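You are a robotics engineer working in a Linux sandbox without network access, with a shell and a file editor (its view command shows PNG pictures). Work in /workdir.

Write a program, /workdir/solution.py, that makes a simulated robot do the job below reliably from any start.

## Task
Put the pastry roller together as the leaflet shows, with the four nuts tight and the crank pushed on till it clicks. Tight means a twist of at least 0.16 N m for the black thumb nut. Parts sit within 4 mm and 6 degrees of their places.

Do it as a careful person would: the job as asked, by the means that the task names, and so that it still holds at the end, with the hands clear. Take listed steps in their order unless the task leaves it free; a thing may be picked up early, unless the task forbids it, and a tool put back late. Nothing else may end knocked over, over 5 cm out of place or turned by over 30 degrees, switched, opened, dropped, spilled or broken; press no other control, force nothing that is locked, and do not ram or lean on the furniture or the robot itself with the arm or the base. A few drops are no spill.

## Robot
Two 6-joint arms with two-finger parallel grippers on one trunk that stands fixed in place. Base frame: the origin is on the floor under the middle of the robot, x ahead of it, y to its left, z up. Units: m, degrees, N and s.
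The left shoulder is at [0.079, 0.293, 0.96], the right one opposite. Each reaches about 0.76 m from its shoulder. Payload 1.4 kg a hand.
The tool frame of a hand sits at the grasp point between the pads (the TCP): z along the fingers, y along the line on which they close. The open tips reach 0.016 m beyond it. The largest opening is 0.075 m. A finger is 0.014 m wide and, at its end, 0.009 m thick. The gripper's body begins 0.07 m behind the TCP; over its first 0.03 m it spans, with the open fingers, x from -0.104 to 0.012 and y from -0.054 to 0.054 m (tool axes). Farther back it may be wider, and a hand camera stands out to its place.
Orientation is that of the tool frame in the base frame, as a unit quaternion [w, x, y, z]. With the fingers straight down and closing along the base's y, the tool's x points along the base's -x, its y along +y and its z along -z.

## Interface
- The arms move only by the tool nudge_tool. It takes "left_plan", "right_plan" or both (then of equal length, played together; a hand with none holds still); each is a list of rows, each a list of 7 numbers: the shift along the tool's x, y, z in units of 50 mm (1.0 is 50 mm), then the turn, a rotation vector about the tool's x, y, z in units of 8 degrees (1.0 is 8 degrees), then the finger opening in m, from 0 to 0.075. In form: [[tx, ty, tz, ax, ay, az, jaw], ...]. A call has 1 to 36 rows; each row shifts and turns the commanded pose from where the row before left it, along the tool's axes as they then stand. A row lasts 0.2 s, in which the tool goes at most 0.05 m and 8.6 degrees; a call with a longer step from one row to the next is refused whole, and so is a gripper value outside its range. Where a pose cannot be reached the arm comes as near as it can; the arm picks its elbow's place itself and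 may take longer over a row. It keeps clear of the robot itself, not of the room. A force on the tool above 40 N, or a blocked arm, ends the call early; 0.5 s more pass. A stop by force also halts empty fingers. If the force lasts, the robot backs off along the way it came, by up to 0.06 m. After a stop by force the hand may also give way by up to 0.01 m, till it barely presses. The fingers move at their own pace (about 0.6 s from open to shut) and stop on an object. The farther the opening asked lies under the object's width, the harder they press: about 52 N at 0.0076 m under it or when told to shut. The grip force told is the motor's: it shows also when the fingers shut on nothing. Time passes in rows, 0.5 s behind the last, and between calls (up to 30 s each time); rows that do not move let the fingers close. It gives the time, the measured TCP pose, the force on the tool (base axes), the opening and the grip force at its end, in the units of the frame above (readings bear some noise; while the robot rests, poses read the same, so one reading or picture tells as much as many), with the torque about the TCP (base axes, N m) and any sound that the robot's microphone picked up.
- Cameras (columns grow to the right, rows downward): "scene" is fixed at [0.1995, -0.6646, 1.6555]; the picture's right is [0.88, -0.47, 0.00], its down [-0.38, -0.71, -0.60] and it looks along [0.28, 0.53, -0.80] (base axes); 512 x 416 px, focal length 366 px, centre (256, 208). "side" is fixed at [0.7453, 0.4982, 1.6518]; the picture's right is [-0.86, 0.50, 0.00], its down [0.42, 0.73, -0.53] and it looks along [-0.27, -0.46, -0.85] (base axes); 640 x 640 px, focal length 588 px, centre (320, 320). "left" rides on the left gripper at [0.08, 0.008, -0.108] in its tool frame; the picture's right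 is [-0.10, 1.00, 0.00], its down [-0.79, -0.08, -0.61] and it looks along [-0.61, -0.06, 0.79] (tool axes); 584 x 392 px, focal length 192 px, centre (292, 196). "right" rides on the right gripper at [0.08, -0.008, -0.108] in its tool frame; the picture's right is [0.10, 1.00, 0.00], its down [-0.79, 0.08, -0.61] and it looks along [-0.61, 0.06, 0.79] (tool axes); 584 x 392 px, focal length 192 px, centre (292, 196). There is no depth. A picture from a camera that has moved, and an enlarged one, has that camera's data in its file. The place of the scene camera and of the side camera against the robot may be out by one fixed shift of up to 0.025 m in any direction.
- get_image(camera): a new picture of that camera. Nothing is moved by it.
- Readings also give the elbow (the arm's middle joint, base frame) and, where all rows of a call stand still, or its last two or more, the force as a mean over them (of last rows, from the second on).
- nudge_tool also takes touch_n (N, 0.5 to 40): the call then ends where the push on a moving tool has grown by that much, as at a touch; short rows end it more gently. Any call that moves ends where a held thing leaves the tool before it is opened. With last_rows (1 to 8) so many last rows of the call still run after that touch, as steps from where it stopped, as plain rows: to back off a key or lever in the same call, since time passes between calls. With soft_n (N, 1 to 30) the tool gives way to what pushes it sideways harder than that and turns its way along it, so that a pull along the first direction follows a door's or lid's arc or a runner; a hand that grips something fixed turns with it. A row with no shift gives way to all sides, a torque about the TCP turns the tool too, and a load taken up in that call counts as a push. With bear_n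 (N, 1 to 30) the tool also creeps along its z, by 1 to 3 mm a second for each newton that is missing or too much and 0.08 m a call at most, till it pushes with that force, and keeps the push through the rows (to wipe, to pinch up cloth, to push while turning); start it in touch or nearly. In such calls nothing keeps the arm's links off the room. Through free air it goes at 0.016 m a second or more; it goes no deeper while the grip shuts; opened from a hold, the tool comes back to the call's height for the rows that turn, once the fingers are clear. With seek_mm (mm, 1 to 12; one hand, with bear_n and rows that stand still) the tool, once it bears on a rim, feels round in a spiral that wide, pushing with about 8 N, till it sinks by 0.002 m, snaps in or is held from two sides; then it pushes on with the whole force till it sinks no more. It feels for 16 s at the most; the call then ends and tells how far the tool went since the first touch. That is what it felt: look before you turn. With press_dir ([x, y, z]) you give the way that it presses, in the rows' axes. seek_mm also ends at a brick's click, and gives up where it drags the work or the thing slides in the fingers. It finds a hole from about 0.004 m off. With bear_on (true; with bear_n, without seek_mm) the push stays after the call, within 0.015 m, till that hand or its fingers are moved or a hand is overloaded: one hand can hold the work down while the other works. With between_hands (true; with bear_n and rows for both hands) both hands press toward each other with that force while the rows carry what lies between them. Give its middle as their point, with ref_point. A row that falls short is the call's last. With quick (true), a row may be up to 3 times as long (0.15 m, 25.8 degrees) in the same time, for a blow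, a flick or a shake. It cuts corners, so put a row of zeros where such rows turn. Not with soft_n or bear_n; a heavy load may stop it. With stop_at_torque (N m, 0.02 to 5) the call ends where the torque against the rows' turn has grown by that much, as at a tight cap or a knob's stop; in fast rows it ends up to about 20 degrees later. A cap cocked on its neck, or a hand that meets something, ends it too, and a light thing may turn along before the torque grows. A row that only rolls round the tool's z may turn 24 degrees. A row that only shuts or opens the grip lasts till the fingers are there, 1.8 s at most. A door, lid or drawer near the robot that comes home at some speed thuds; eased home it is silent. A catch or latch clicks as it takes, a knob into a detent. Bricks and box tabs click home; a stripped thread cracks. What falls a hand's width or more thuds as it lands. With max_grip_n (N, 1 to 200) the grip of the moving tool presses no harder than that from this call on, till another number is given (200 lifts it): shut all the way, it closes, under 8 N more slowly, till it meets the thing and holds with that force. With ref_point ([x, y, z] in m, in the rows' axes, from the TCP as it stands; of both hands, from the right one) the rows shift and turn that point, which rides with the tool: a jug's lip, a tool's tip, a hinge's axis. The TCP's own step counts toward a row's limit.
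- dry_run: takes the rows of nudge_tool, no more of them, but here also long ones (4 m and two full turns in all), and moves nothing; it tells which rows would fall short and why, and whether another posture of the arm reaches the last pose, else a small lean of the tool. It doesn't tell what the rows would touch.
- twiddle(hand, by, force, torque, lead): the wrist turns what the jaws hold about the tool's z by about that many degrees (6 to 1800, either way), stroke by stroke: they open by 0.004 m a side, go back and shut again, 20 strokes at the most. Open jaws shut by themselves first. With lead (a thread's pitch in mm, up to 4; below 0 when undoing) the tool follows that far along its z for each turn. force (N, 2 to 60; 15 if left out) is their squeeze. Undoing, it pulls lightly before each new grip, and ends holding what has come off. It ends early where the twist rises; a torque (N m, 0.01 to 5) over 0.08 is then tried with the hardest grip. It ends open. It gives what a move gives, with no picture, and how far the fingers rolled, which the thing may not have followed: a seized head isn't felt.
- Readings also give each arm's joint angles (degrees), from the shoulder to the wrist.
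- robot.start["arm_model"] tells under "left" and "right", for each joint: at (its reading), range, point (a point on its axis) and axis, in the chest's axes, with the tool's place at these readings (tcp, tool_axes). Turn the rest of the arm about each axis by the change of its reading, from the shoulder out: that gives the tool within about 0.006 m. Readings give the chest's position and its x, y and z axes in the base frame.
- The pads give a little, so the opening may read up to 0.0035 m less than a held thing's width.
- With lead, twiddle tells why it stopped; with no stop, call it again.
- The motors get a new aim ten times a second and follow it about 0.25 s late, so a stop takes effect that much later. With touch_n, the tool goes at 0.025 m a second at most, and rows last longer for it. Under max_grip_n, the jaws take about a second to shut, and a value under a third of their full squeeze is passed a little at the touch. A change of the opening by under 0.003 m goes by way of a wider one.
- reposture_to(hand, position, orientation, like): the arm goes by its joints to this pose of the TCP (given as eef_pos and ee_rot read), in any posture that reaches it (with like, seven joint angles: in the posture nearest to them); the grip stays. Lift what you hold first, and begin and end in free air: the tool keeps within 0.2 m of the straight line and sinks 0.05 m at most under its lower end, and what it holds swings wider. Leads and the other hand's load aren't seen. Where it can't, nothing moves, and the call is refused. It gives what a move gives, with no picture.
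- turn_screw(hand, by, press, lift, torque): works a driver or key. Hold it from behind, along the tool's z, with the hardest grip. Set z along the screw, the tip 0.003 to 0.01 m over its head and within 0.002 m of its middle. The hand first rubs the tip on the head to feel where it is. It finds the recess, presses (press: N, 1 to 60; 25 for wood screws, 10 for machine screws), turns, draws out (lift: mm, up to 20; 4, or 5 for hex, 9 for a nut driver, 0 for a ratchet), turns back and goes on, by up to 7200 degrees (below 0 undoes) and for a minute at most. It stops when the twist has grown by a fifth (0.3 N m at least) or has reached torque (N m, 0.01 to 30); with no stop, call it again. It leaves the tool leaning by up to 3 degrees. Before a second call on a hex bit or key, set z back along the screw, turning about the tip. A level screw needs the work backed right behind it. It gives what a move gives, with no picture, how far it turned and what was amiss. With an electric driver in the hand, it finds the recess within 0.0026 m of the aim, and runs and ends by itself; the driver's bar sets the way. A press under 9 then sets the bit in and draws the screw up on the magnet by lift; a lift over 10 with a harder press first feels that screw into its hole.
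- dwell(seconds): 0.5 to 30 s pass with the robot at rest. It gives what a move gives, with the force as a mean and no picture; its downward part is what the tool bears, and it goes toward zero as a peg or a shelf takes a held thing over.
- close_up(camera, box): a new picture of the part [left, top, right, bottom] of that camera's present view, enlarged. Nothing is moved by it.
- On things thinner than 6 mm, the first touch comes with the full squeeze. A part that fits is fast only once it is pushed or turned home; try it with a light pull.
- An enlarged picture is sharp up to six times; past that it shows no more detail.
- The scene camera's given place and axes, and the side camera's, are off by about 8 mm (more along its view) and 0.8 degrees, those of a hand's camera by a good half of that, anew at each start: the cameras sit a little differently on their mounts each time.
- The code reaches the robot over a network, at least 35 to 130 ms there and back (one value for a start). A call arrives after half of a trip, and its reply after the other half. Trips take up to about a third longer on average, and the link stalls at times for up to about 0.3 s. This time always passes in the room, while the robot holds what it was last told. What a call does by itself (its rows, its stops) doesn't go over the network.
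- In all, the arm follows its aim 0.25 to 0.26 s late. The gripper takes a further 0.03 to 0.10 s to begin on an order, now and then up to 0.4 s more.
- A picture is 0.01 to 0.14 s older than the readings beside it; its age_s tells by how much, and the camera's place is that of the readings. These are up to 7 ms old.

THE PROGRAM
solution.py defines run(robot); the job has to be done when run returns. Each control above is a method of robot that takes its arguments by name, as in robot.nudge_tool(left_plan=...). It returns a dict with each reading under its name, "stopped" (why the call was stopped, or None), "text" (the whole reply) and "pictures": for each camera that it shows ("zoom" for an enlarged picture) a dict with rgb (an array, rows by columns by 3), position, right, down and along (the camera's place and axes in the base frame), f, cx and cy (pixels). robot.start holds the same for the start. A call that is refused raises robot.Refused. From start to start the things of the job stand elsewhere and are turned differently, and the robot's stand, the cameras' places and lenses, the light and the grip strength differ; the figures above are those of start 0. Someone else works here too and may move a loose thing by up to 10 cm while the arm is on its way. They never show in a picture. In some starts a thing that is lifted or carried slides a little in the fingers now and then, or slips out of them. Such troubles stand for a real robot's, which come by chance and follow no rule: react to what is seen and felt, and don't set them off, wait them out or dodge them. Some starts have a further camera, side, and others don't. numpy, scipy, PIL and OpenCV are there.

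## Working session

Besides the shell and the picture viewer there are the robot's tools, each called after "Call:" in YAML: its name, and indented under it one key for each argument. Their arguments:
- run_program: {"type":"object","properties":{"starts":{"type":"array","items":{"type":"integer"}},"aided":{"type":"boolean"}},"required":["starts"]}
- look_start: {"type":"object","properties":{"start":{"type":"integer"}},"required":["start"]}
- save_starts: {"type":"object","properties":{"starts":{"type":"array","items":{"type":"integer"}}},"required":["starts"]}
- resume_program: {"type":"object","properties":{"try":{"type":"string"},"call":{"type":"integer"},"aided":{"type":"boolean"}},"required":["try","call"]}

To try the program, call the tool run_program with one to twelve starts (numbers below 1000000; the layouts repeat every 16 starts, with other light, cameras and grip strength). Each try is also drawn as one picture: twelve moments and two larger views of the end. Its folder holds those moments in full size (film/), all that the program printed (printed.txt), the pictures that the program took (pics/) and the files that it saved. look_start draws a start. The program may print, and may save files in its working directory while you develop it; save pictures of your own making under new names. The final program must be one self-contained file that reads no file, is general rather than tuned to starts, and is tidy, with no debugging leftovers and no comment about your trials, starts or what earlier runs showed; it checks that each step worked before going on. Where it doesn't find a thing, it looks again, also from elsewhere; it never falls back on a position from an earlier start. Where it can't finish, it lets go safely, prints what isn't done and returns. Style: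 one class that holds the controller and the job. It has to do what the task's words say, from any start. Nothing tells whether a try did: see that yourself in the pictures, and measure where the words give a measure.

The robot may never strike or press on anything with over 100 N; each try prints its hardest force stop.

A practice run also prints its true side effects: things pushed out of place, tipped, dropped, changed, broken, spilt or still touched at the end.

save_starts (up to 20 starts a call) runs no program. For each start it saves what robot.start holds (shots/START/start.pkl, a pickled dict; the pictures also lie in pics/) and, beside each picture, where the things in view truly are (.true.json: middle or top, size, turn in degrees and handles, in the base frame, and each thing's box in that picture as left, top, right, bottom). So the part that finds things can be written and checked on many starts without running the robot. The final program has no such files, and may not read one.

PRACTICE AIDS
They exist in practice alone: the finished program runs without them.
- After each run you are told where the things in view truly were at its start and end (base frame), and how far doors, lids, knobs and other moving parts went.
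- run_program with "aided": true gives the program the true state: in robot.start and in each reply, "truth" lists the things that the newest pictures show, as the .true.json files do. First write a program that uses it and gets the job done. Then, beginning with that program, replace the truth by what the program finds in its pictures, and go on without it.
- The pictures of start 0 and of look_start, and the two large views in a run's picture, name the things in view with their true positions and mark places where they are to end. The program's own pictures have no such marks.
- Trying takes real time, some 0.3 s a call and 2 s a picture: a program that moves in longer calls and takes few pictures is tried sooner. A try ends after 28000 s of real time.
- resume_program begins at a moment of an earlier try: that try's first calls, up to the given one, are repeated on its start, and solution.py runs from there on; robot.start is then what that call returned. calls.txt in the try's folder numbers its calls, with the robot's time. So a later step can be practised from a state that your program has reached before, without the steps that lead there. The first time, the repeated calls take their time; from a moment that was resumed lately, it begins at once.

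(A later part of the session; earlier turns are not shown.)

View /workdir/v/a.png

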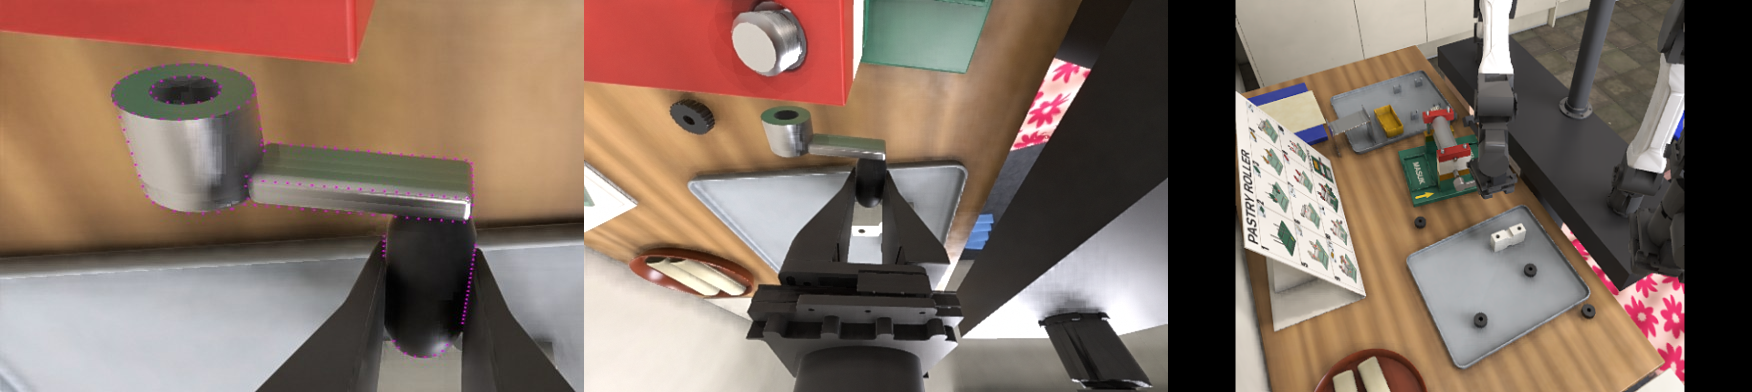

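```bash
cd /workdir && ls && wc -l src/*.py && cat mk.sh && cat src/a_geo.py src/b_shape.py
```

```text
__pycache__
dev
mk.sh
mont.py
pics
runs
shots
solution.py
src
src_bak1
start0
v
  210 src/a_geo.py
  334 src/b_shape.py
  248 src/c_vis.py
  546 src/d_ctl.py
  139 src/e_plan.py
  264 src/f_act.py
   82 src/g_nut.py
    8 src/h_crank.py
   55 src/i_job.py
 1886 total
#!/bin/bash
cd /workdir; cat src/*.py > dev/core.py; cat dev/core.py dev/wrap.py "$@" > solution.py; python3 -m py_compile solution.py
"""Puts the pastry roller together.

Every part is a small edge model that is fitted to the hand cameras' pictures.  The machine's
base doubles as the target on which the arms calibrate themselves.  Poses are 4 x 4 matrices in
metres, angles are in degrees, and the drawings of the parts are in millimetres.
"""
from types import SimpleNamespace as Record

import cv2
import numpy as np
from scipy.spatial import ConvexHull
from scipy.spatial.transform import Rotation

MM = 1e-3
X, Y, Z = range(3)
EX, EY, EZ = AXES = np.eye(3)
SIDE = {"left": 1, "right": -1}
norm = np.linalg.norm


# ------------------------------------------------------------------------------------ geometry

def unit(v):
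    return v / (norm(v, axis=-1, keepdims=True) + 1e-12)


def shift(x=0.0, y=0.0, z=0.0):
    offset = np.stack(np.broadcast_arrays(x, y, z), -1)
    pose = np.tile(np.eye(4), offset.shape[:-1] + (1, 1))
    pose[..., :3, 3] = offset
    return pose


def turn(axis, degrees):
    angle = np.radians(degrees)
    pose = np.tile(np.eye(4), np.shape(angle) + (1, 1))
    i, j = (axis + 1) % 3, (axis + 2) % 3
    pose[..., i, i] = pose[..., j, j] = np.cos(angle)
    pose[..., j, i], pose[..., i, j] = np.sin(angle), -np.sin(angle)
    return pose


def inv(pose):
    return np.linalg.inv(pose)


def origin(pose):
    return pose[..., :3, 3]


def act(pose, points):
    return points @ np.swapaxes(pose[..., :3, :3], -1, -2) + pose[..., None, :3, 3]


def twist(x):
    """The pose that belongs to a shift and a rotation vector in degrees."""
    x = np.asarray(x, float)
    pose = shift(x[..., 0], x[..., 1], x[..., 2])
    spin = Rotation.from_rotvec(x[..., 3:].reshape(-1, 3), degrees=True)
    pose[..., :3, :3] = spin.as_matrix().reshape(x.shape[:-1] + (3, 3))
    return pose


def untwist(pose):
    spin = Rotation.from_matrix(pose[..., :3, :3].reshape(-1, 3, 3)).as_rotvec(degrees=True)
    return np.concatenate([origin(pose), spin.reshape(pose.shape[:-2] + (3,))], -1)


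def apart(a, b):
    """The distance and the angle between two poses."""
    x = untwist(inv(a) @ b)
    return norm(x[..., :3], axis=-1), norm(x[..., 3:], axis=-1)


def miss(a, b, way=np.zeros(3)):
    """One measure (m) for the gap between two poses; it counts little along the given way."""
    gap, way = origin(a - b), unit(way)
    return np.hypot(norm(gap - 0.7 * way * (gap @ way)), 0.03 * np.radians(apart(a, b)[1]))


def between(a, b, fractions):
    return a @ twist(np.outer(fractions, untwist(inv(a) @ b)))


def spiral(width, depth, count):
    """Shifts that sink by the depth while they circle out to the width and back, three times."""
    phase = np.linspace(0, np.pi, count)
    radius = width * np.sin(phase)
    return shift(radius * np.cos(6 * phase), radius * np.sin(6 * phase), -depth * phase / np.pi)


def heading(pose):
    return np.degrees(np.arctan2(pose[..., 1, 0], pose[..., 0, 0]))


def around(pose, radius):
    """The square area (x0, x1, y0, y1) around a pose."""
    return (origin(pose)[:2, None] + [-radius, radius]).ravel()


def grid(*axes):
    return [a.ravel() for a in np.meshgrid(*axes, indexing="ij")]


def spread(shifts, turns, pose=np.eye(4), pivot=np.zeros(3)):
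    """The covariance of a pose in its own axes, from deviations (mm, degrees) in outer axes."""
    back = np.kron(np.eye(2), pose[:3, :3].T)
    back[:3, 3:] = np.radians(np.cross(pivot, pose[:3, :3]).T)
    return back @ np.diag(np.r_[np.ones(3) * shifts * MM, np.ones(3) * turns] ** 2) @ back.T


def ramp(value, none, full):
    return np.clip((value - none) / (full - none), 0, 1)


# ---------------------------------------------------------------------------------- kinematics

SHOULDER = {hand: np.array([0.06, 0.3 * side, 0.96]) for hand, side in SIDE.items()}
HIP, UPPER_ARM, FOREARM, WRIST, ELBOW_BEND = 0.02, 0.264, 0.2522, 0.074, 13.76
FLANGE_TO_TCP = shift(0.044, 0, 0.1663)
JOINT_LOW = np.array([-115, -80, 24, -87, -87, -118])
JOINT_HIGH = np.array([115, 116, 170, 87, 87, 118])
JOINT_FRICTION = np.array([0.17, 0.5, 0.38, 0.22, 0.22, 0.2])


def link_pitches(q):
    return np.cumsum(q[..., 1:4], -1) - [0, ELBOW_BEND, 0]


def forward(hand, q):
    """The tool's pose, the elbow and the wrist for the joint angles q."""
    swing = shift(*SHOULDER[hand]) @ turn(Z, q[..., 0]) @ shift(HIP)
    links = swing[..., None, :, :] @ turn(Y, link_pitches(q))
    lengths = np.array([[UPPER_ARM], [FOREARM], [WRIST]])
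    joints = origin(swing)[..., None, :] + np.cumsum(links[..., :3, 2] * lengths, -2)
    flange = links[..., 2, :, :] @ turn(X, q[..., 4]) @ turn(Z, q[..., 5])
    flange[..., :3, 3] = joints[..., 2, :]
    return flange @ FLANGE_TO_TCP, joints[..., 0, :], joints[..., 1, :]


def to_polar(q):
    """Joint angles as swing, the wrist's radius and height, pitch and the last two joints."""
    pitch = link_pitches(q)
    radius = np.sin(np.radians(pitch[..., :2])) @ [UPPER_ARM, FOREARM]
    height = np.cos(np.radians(pitch[..., :2])) @ [UPPER_ARM, FOREARM]
    return np.stack([q[..., 0], radius, height, pitch[..., 2], q[..., 4], q[..., 5]], -1)


def from_polar(p):
    swing, radius, height, pitch, lean, roll = np.moveaxis(p, -1, 0)
    fold = (radius ** 2 + height ** 2 - UPPER_ARM ** 2 - FOREARM ** 2) / (2 * UPPER_ARM * FOREARM)
    fold = np.arccos(np.clip(fold, -1, 1))
    shoulder = np.degrees(np.arctan2(radius, height)
                          - np.arctan2(FOREARM * np.sin(fold), UPPER_ARM + FOREARM * np.cos(fold)))
    elbow = np.degrees(fold) + ELBOW_BEND
    return np.stack([swing, shoulder, elbow, pitch - shoulder - elbow, lean, roll], -1)


def backward(hand, pose):
    """The joint angles for a pose of the tool; beyond the joints' limits if it is out of reach."""
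    flange = pose @ inv(FLANGE_TO_TCP)
    x, y, z = np.moveaxis(origin(flange) - SHOULDER[hand], -1, 0)
    swing = np.degrees(np.arctan2(y, x))
    m = turn(Z, -swing) @ flange
    pitch = np.arctan2(m[..., 0, 2], m[..., 2, 2]) % (2 * np.pi)
    lean = np.arcsin(np.clip(-m[..., 1, 2], -1, 1))
    roll = np.arctan2(m[..., 1, 0], m[..., 1, 1])
    return from_polar(np.stack([swing, np.hypot(x, y) - HIP - WRIST * np.sin(pitch),
                                z - WRIST * np.cos(pitch), *np.degrees([pitch, lean, roll])], -1))


def slack(q):
    """How far the tightest joint is from its limit."""
    return np.minimum(q - JOINT_LOW, JOINT_HIGH - q).min(-1)


def leeway(q):
    """The slack of the joints; an arm that is almost stretched out has little."""
    return np.minimum(slack(q), (q[..., 2] - 28) / 2)


def hanging(yaw, pitch=0.0, roll=0.0):
    """A tool that points down, then leans away from its camera's side by the pitch."""
    return turn(Z, yaw) @ turn(Y, 180 - np.asarray(pitch)) @ turn(X, roll)


# An arm's errors: joint offsets, sag of three links, place of its foot, place of its tool.
ARM_ERRORS = np.r_[0.7, 1.0, 1.5, 2.5, 1.7, 2.2, 0.4, 0.4, 0.4,
                   7 * MM, 4 * MM, 4 * MM, 0.6, 0.8, 0.5, 3 * MM, 3 * MM, 3 * MM, 0.4, 0.4, 0.4]


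def joint_errors(q, errors):
    sag = errors[..., 6:9] * np.sin(np.radians(link_pitches(q)))
    return errors[..., :6] + sag @ np.eye(6)[1:4]


def foot_error(hand, errors):
    return shift(*SHOULDER[hand]) @ twist(errors[..., 9:15]) @ shift(*-SHOULDER[hand])


def true_pose(hand, q, errors):
    tool = forward(hand, q + joint_errors(q, errors))[0]
    return foot_error(hand, errors) @ tool @ twist(errors[..., 15:])


def true_joints(hand, pose, errors):
    q = backward(hand, inv(foot_error(hand, errors)) @ pose @ inv(twist(errors[15:])))
    return q - joint_errors(q - errors[:6], errors)


# -------------------------------------------------------------------------------------- shapes
# A shape has edges (point, tangent, the normals of two faces, radius of a rod's outline),
# convex solids, and spots of paint (point, normal, colour).

GREEN, GOLD, WHITE, RED, BLACK, STEEL, RIDGED, TIN = range(8)


def piece(edges=(), solids=(), paint=()):
    return Record(edges=list(edges), solids=list(solids), paint=list(paint))


def join(*pieces):
    return piece(*(sum((getattr(p, key) for p in pieces), []) for key in vars(piece())))


def lines(points, face=EZ, other=None, radius=0.0, step=2.5):
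    points, edges = np.array(points, float), []
        count = max(1, round(norm(b - a) / step))
        edges += [np.r_[a + (b - a) * (k + 0.5) / count, unit(b - a), face,
                        face if other is None else other, radius] for k in range(count)]
    return piece(edges)


def rectangle(x0, x1, y0, y1, z, step=2.5):
    return lines([(x0, y0, z), (x1, y0, z), (x1, y1, z), (x0, y1, z), (x0, y0, z)], step=step)


def spokes(axis, count):
    angle = np.arange(count)[:, None] * 2 * np.pi / count
    return np.roll(np.abs(axis), 1) * np.cos(angle) + np.roll(np.abs(axis), 2) * np.sin(angle)


def ring(centre, face, radius, rim=False):
    return piece([np.r_[centre + radius * d, np.cross(face, d), face, d if rim else face, 0]
                  for d in spokes(face, max(12, round(2.2 * radius)))])


def spots(points, normal, colour):
    return piece(paint=[np.r_[p, normal, colour] for p in points])


def box(low, high, colour=None, step=2.5):
    """A box; its edges are left out if the step is None."""
    ends = np.array([low, high], float)
    pieces = [piece(solids=[np.stack(grid(*ends.T), 1)])]
    for axis in range(3):
        u, v = (axis + 1) % 3, (axis + 2) % 3
        for i, j in zip(*grid((0, 1), (0, 1))) if step else ():
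            edge = ends.copy()
            edge[:, u], edge[:, v] = ends[i, u], ends[j, v]
            pieces.append(lines(edge, AXES[u] * (2 * i - 1), AXES[v] * (2 * j - 1), step=step))
        for i in (0, 1) if colour is not None else ():
            where = [[i] if k == axis else (0.15, 0.38, 0.62, 0.85) if extent > 50 else (0.2, 0.8)
                     for k, extent in enumerate(ends[1] - ends[0])]
            pieces.append(spots(ends[0] + np.stack(grid(*where), 1) * (ends[1] - ends[0]),
                                AXES[axis] * (2 * i - 1), colour))
    return join(*pieces)


def rod(a, b, radius, colour=None, ends=(True, True), step=2.5):
    a, b = np.array(a, float), np.array(b, float)
    axis = unit(b - a)
    around = spokes(axis, 10)
    pieces = [piece(solids=[np.r_[a + radius * around, b + radius * around]])]
    pieces += [lines([a, b], np.zeros(3), radius=r, step=step) for r in (radius, -radius) if step]
    for end, face, drawn in zip((a, b), (-axis, axis), ends):
        if drawn:
            pieces.append(ring(end, face, radius, rim=True))
        if drawn and colour is not None:
            pieces.append(spots(end + 0.7 * radius * around, face, colour))
    if colour is not None:
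        pieces += [spots([a + (b - a) * k + radius * d for k in (0.3, 0.7)], d, colour)
                   for d in around]
    return join(*pieces)


def shape(*pieces, rounded=False, **facts):
    whole = join(*pieces)
    edges, paint = np.reshape(whole.edges, (-1, 13)), np.reshape(whole.paint, (-1, 7))
    edges[:, [0, 1, 2, 12]] *= MM
    paint[:, :3] *= MM
    solids = [np.array(corners, float) * MM for corners in whole.solids]
    planes = [np.resize(np.unique(ConvexHull(corners).equations.round(6), axis=0), (12, 4))
              for corners in solids]
    return Record(edges=edges, paint=paint, solids=solids, planes=np.reshape(planes, (-1, 12, 4)),
                  corners=np.concatenate(solids or [edges[:, :3]]),
                  skin=skin(solids, 7 * MM) if solids else None, rounded=rounded, **facts)


def combined(bodies):
    """The edges and solids of several bodies, each in its pose, as one body."""
    edges = [np.c_[act(pose, body.edges[:, :3]),
                   (body.edges[:, 3:12].reshape(-1, 3) @ pose[:3, :3].T).reshape(-1, 9),
                   body.edges[:, 12]] for body, pose in bodies]
    return Record(edges=np.concatenate(edges), rounded=False,
                  planes=np.concatenate([body.planes @ inv(pose) for body, pose in bodies]))


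def skin(solids, step):
    """Points all over the surface of some solids."""
    points = []
    for corners in solids:
        for a, b, c in corners[ConvexHull(corners).simplices]:
            count = int(np.ceil(max(norm(a - b), norm(b - c), norm(c - a)) / step))
            u, v = grid(*[np.linspace(0, 1, count + 1)] * 2)
            points.append((a + np.outer(u, b - a) + np.outer(v, c - a))[u + v < 1.001])
    points = np.concatenate(points)
    first = np.unique(np.round(points / step), axis=0, return_index=True)[1]
    return np.concatenate([points[first], *solids])


STUDS = [(x, y) for x in (70, -70) for y in (28, -28)]
PLATE_TOP, STUD_TOP = 15, 145
FRAMES = {"pan": (45.2, 110.8), "feed table": (-109.2, -46.3)}


def base_shape():
    pieces = [box((-94.6, -114.8, 2), (94.6, 114.8, PLATE_TOP), step=5),
              spots(zip(*grid((-85, -30, 30, 65), (-102, -20, 20, 102), [PLATE_TOP])), EZ, GREEN)]
    for x, y in STUDS:
        pieces += [rod((x, y, PLATE_TOP), (x, y, STUD_TOP - 1), 3.95, ends=(False, False), step=7),
                   ring(np.array([x, y, STUD_TOP]), EZ, 3)]
    for y0, y1 in FRAMES.values():
        pieces += [rectangle(-58.6, 58.6, y0, y1, 19.8, step=7),
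                   rectangle(-56.1, 56.1, y0 + 2.5, y1 - 2.5, 19.8, step=7)]
    arrow = [(-3.5, -105.3), (3.5, -105.3), (3.5, -78.1), (9.4, -78.1), (0, -54.2), (-9.4, -78.1),
             (-3.5, -78.1), (-3.5, -105.3)]
    pieces += [lines([(78.2 + x, y, 16) for x, y in arrow]),
               spots([(78.2, y, 16) for y in range(-98, -62, 5)], EZ, GOLD)]
    return shape(*pieces, anchor=(0, 0, PLATE_TOP, GREEN), period=360, grain=8)


def block_shape(height, colour, grooves):
    pieces = [box((-11, -40, 0), (11, 40, height), colour)]
    for z, face in ((0, -EZ), (height, EZ)):
        pieces += [ring(np.array([0, y, z]), face, 5) for y in (28, -28)]
        if z in grooves:
            pieces[0].edges = [e for e in pieces[0].edges if abs(e[1]) > 6.6 or e[2] != z]
            pieces += [lines([(-11, y, z), (11, y, z)], face) for y in (6.6, -6.6)]
            pieces += [lines([(11 * side, 6.6 * np.cos(a), z - 6.6 * np.sin(a) * face[2])
                              for a in np.linspace(0, np.pi, 7)], EX * side, face)
                       for side in (1, -1)]
    return shape(*pieces, anchor=(0, 14, height / 2, colour), period=180, grain=4)


def roller_shape(end):
    return shape(rod((-56, 0, 0), (56, 0, 0), 19.4, STEEL),
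                 rod((56, 0, 0), (end, 0, 0), 6, ends=(False, True), step=1.2),
                 rod((-84, 0, 0), (-56, 0, 0), 6, ends=(False, False)),
                 rod((-95, 0, 0), (-84, 0, 0), 20.8, WHITE),
                 anchor=(-89.5, 0, 0, RIDGED), period=360, grain=5)


def nut_shape():
    return shape(rod((0, 0, 6), (0, 0, 18), 13.2, BLACK, step=2),
                 rod((0, 0, 0), (0, 0, 6), 8.5, ends=(True, False)),
                 ring(18 * EZ, EZ, 4.3), ring(0 * EZ, -EZ, 4.3),
                 anchor=(0, 0, 11, BLACK), period=0, grain=3)


def crank_shape():
    return shape(rod((0, 0, 0), (20, 0, 0), 12.8, STEEL), ring(0 * EX, -EX, 6.3),
                 box((14, 11, -8), (20, 58, 8)),
                 rod((30, 50, 0), (58, 50, 0), 11, BLACK, ends=(False, False), step=1.5),
                 rod((20, 50, 0), (65, 50, 0), 8, ends=(False, True), step=None),
                 anchor=(44, 50, 0, BLACK), period=360, grain=4)


def pan_shape():
    walls = [((-54, -27, 0), (54, -24, 25.5)), ((-54, 24, 0), (54, 27, 25.5)),
             ((-54, -27, 0), (-51, 27, 25.5)), ((51, -27, 0), (54, 27, 25.5))]
    outside = box((-53.8, -26.8, 0.5), (53.8, 26.8, 25), GOLD)
    rim = np.array([(-51, -24, 25), (51, -24, 25), (51, 24, 25), (-51, 24, 25), (-51, -24, 25)])
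    return shape(piece(outside.edges, paint=outside.paint),
                 *[lines([a, b], EZ, np.cross(EZ, unit(b - a))) for a, b in zip(rim, rim[1:])],
                 *[box(low, high, step=None) for low, high in walls],
                 rounded=True, anchor=(0, 0, 13, GOLD), period=180, grain=5)


def feed_table_shape():
    return shape(box((-54, -27, 0), (-51, 27, 94), step=4), box((51, -27, 0), (54, 27, 94), step=4),
                 box((-51, -27, 76), (51, 27, 79), STEEL, step=4),
                 anchor=(0, 0, 79, STEEL), period=180, grain=6)


TRAY, TRAY_RIM, TRAY_FLOOR = np.array([168.5, 134.5, 0]), 13.5, 4


def tray_shape():
    quarter, angle = grid(np.arange(4), (0.01, 30, 60, 89.99))
    outs = turn(Z, 90 * quarter + angle)[:, :3, 0]
    middles, pieces = np.sign(outs) * (TRAY - 18), []
    for k in range(len(outs)):
        middle, out = middles[[k - 1, k]], outs[[k - 1, k]]
        rim, inner, foot = middle + 18 * out + TRAY_RIM * EZ, middle + 15 * out, middle + 14 * out
        face = unit(out.sum(0))
        pieces += [lines(rim, EZ, face, step=8), lines(inner + TRAY_RIM * EZ, EZ, -face, step=8),
                   lines(foot, face, -EZ, step=8), spots(middle + TRAY_FLOOR * EZ, EZ, TIN),
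                   piece(solids=[np.r_[rim, foot, inner + TRAY_RIM * EZ, foot - 3 * out]])]
    return shape(*pieces, rounded=True)


SHAPES = {"base": base_shape(), "tray": tray_shape(),
          "cradle": shape(*[box((x - 7, -15, -21), (x + 7, 15, 4), step=None) for x in (68, -68)]),
          "riser": block_shape(40, GREEN, ()),
          "lower bearing": block_shape(20, GOLD, (20,)),
          "middle bearing": block_shape(40, WHITE, (0, 40)),
          "cap": block_shape(20, RED, (0,)),
          "long roller": roller_shape(100), "short roller": roller_shape(82),
          "nut": nut_shape(), "pan": pan_shape(), "feed table": feed_table_shape(),
          "crank": crank_shape()}
BLOCKS = ("riser", "lower bearing", "middle bearing", "cap")


def rests(kind):
    """The ways in which a part can lie on the table, each with the turns that set it upright."""
    if "roller" in kind:
        return [(shift(z=25 * MM), 0)]
    if kind == "crank":
        return [(shift(z=13 * MM) @ turn(X, angle), 0) for angle in (-2, 182)]
    ways = [(np.eye(4), 0), (turn(X, 90), 1), (turn(X, 180), 2), (turn(Y, 90), 2)]
    if kind in ("riser", "middle bearing"):
        del ways[2]
    if kind == "nut":
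        del ways[3]
    return [(shift(z=-act(way, SHAPES[kind].corners)[:, 2].min()) @ way, turns) for way, turns in ways]


# The outline of a finger as the hand's camera sees it; y counts from the pad.
FINGER_OUTLINE = [(7, 21.6, -44.4), (7, 17.7, -35), (7, 13.3, -24.5), (7, 8.3, -12.5),
                  (7, 7.2, -8.9), (7, 5.6, 0.2), (7, 4.2, 8.3), (7, 2.6, 16.8), (7, 0.1, 16),
                  (-3.9, 0.3, 17.6), (-7.5, 0.2, 13.1), (-11.5, 0.2, 8.6), (-17.1, 0.2, 2.7),
                  (-23.8, 0.6, -5.2), (-30.7, 1.2, -12.2), (-38.7, 1.7, -21.4), (-43.9, 2.1, -26.9)]
# Its sections: z, the x of its back, its thickness.
FINGER_SECTIONS = [(16, -7, 9), (-14, -37, 9.5), (-60, -104, 27)]
FINGER = shape(*[piece(solids=[[(x, y, z) for z, back, thick in FINGER_SECTIONS[k:k + 2]
                                for x in (7, back) for y in (0, thick)]]) for k in (0, 1)])
PALM = shape(box((-104, -54, -100), (12, 54, -60), step=None),
             rod((-44, 0, -260), (-44, 0, -100), 42, ends=(False, False), step=None),
             box((64, -26, -140), (104, 26, -94), step=None),
             box((0, -15, -150), (64, 15, -112), step=None))
PALM_SKIN = np.r_[skin(PALM.solids, 18 * MM),
                  np.stack(grid(np.linspace(-104, 12, 18), np.linspace(-54, 54, 17), [-59]), 1) * MM]


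def finger_poses(gap):
    return [np.diag([1, side, 1, 1]) @ shift(y=gap / 2) for side in (1, -1)]


def hand_skin(gap):
    shut = np.r_[PALM_SKIN, FINGER.skin, FINGER.skin * [1, -1, 1]]
    sides = np.repeat([0, 0.5, -0.5], [len(PALM_SKIN), len(FINGER.skin), len(FINGER.skin)])
    return shut + np.multiply.outer(gap, np.outer(sides, EY))


def fingers_shape(gap):
    return shape(*[lines((np.array(FINGER_OUTLINE) + [0, gap / MM / 2, 0]) * [1, side, 1],
                         np.array([0.6, 0, -0.8]), step=1.5) for side in (1, -1)])


# ------------------------------------------------------------------------------ holds and seats

PAD = 9 * MM                                 # from the TCP to the middle of the finger tips


def block_grips(height):
    return [(X, 22, grid([0], (0, 14, -14, 28, -28), height - np.array([12, 8, 4.5, 1, -1.5]))),
            (Z, height, grid([0], (15, -15, 31, -31), [height / 2]))]


# How a part can be held: its axis along which the fingers close, its width there, and where.
GRIPS = {"riser": block_grips(40), "middle bearing": block_grips(40),
         "lower bearing": block_grips(20), "cap": block_grips(20),
         "long roller": [(Y, 38.8, grid((-3, 12, -18), [0], [0]))],
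         "short roller": [(Y, 38.8, grid((-3, 12, -18), [0], [0]))],
         "nut": [(Y, 27.6, grid([0], [0], (8, 11.5, 14)))],
         "pan": [(Y, 54, grid((0, 20, -20, 38, -38), [0], (12, 17, 22))),
                 (Y, 3, grid((0, 20, -20, 36, -36), (25.5, -25.5), (16, 22)))],
         "feed table": [(Y, 54, grid((0, 20, -20), [0], [77])),
                        (X, 3, grid((52.5, -52.5), (0, 14, -14), (91, 94)))],
         "crank": [(Y, 22, grid([44], [50], (2, -1))), (X, 20, grid([10], [0], (2, 5))),
                   (Y, 25.6, grid([3.5], [0], [2]))]}


def holds(kind, lying):
    """The tool's poses in a part's frame that hold it from above if it lies in one of the given
    poses, with their widths and costs."""
    poses, widths, costs = [], [], []
    for axis, width, points in GRIPS[kind]:
        points = np.stack(points, 1) * MM
        index, flip, pitch = grid(np.arange(len(points)), (0, 180), np.arange(0, 360, 7.5))
        frame = (turn(Z, 90), np.eye(4), turn(X, 90))[axis]
        poses.append(shift(*points[index].T) @ frame @ turn(Z, flip) @ turn(Y, pitch) @ shift(z=-PAD))
        widths.append(np.full(len(index), width * MM))
        shallow = ramp(points[index, 2] - SHAPES[kind].corners[:, 2].max(), -4.5 * MM, 1.5 * MM)
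        costs.append(norm((points[index] - SHAPES[kind].skin.mean(0))[:, :2], axis=1) / 0.015
                     + 6 * shallow)
    poses, widths, costs = map(np.concatenate, (poses, widths, costs))
    tools = lying[:, None] @ poses
    usable = ((tools[..., 2, 2] < -0.55) & (np.abs(tools[..., 2, 1]) < 0.3)).any(0)
    if "roller" in kind:
        usable &= poses[:, 2, 2] < 0
    return Record(poses=poses[usable], widths=widths[usable], costs=costs[usable])


def spins(kind):
    """The turns of a round part in its own frame that leave it as it is."""
    if "roller" in kind:
        return turn(X, np.arange(0, 360, 7.5))
    return turn(Z, np.arange(0, 360, 15) if kind == "nut" else [0])


def seat(kind, x, y, z):
    """A part's place on the base (mm): all its poses there, its way in, and how far it may sink."""
    poses, drop, way_in = spins(kind), 0, (STUD_TOP + (18 if "roller" in kind else 8) - z) * EZ
    if kind in BLOCKS:
        poses, drop = turn(Z, [0, 180]), min(32, 134 - z)
    elif kind in ("pan", "feed table"):
        poses, way_in, drop = turn(Z, [0, 180]), 20 * EZ, 45
    elif kind == "crank":
        poses, way_in = turn(X, np.arange(0, 360, 7.5)), 28 * EX
    pose = shift(x * MM, y * MM, z * MM)
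    return Record(kind=kind, pose=pose, poses=pose @ poses, way_in=way_in * MM, drop=drop * MM,
                  rise=(8 if kind == "nut" else drop) * MM)


LEAFLET = [*[seat(kind, x, 0, z) for kind, z in (("riser", 15), ("lower bearing", 55)) for x in (70, -70)],
           seat("long roller", 0, 0, 75), *[seat("middle bearing", x, 0, 75) for x in (70, -70)],
           seat("short roller", 0, 0, 115), *[seat("cap", x, 0, 115) for x in (70, -70)],
           *[seat("nut", x, y, 135) for x, y in STUDS],
           seat("pan", 0, 78, 15), seat("feed table", 0, -77.7, 15), seat("crank", 84, 0, 75)]
```

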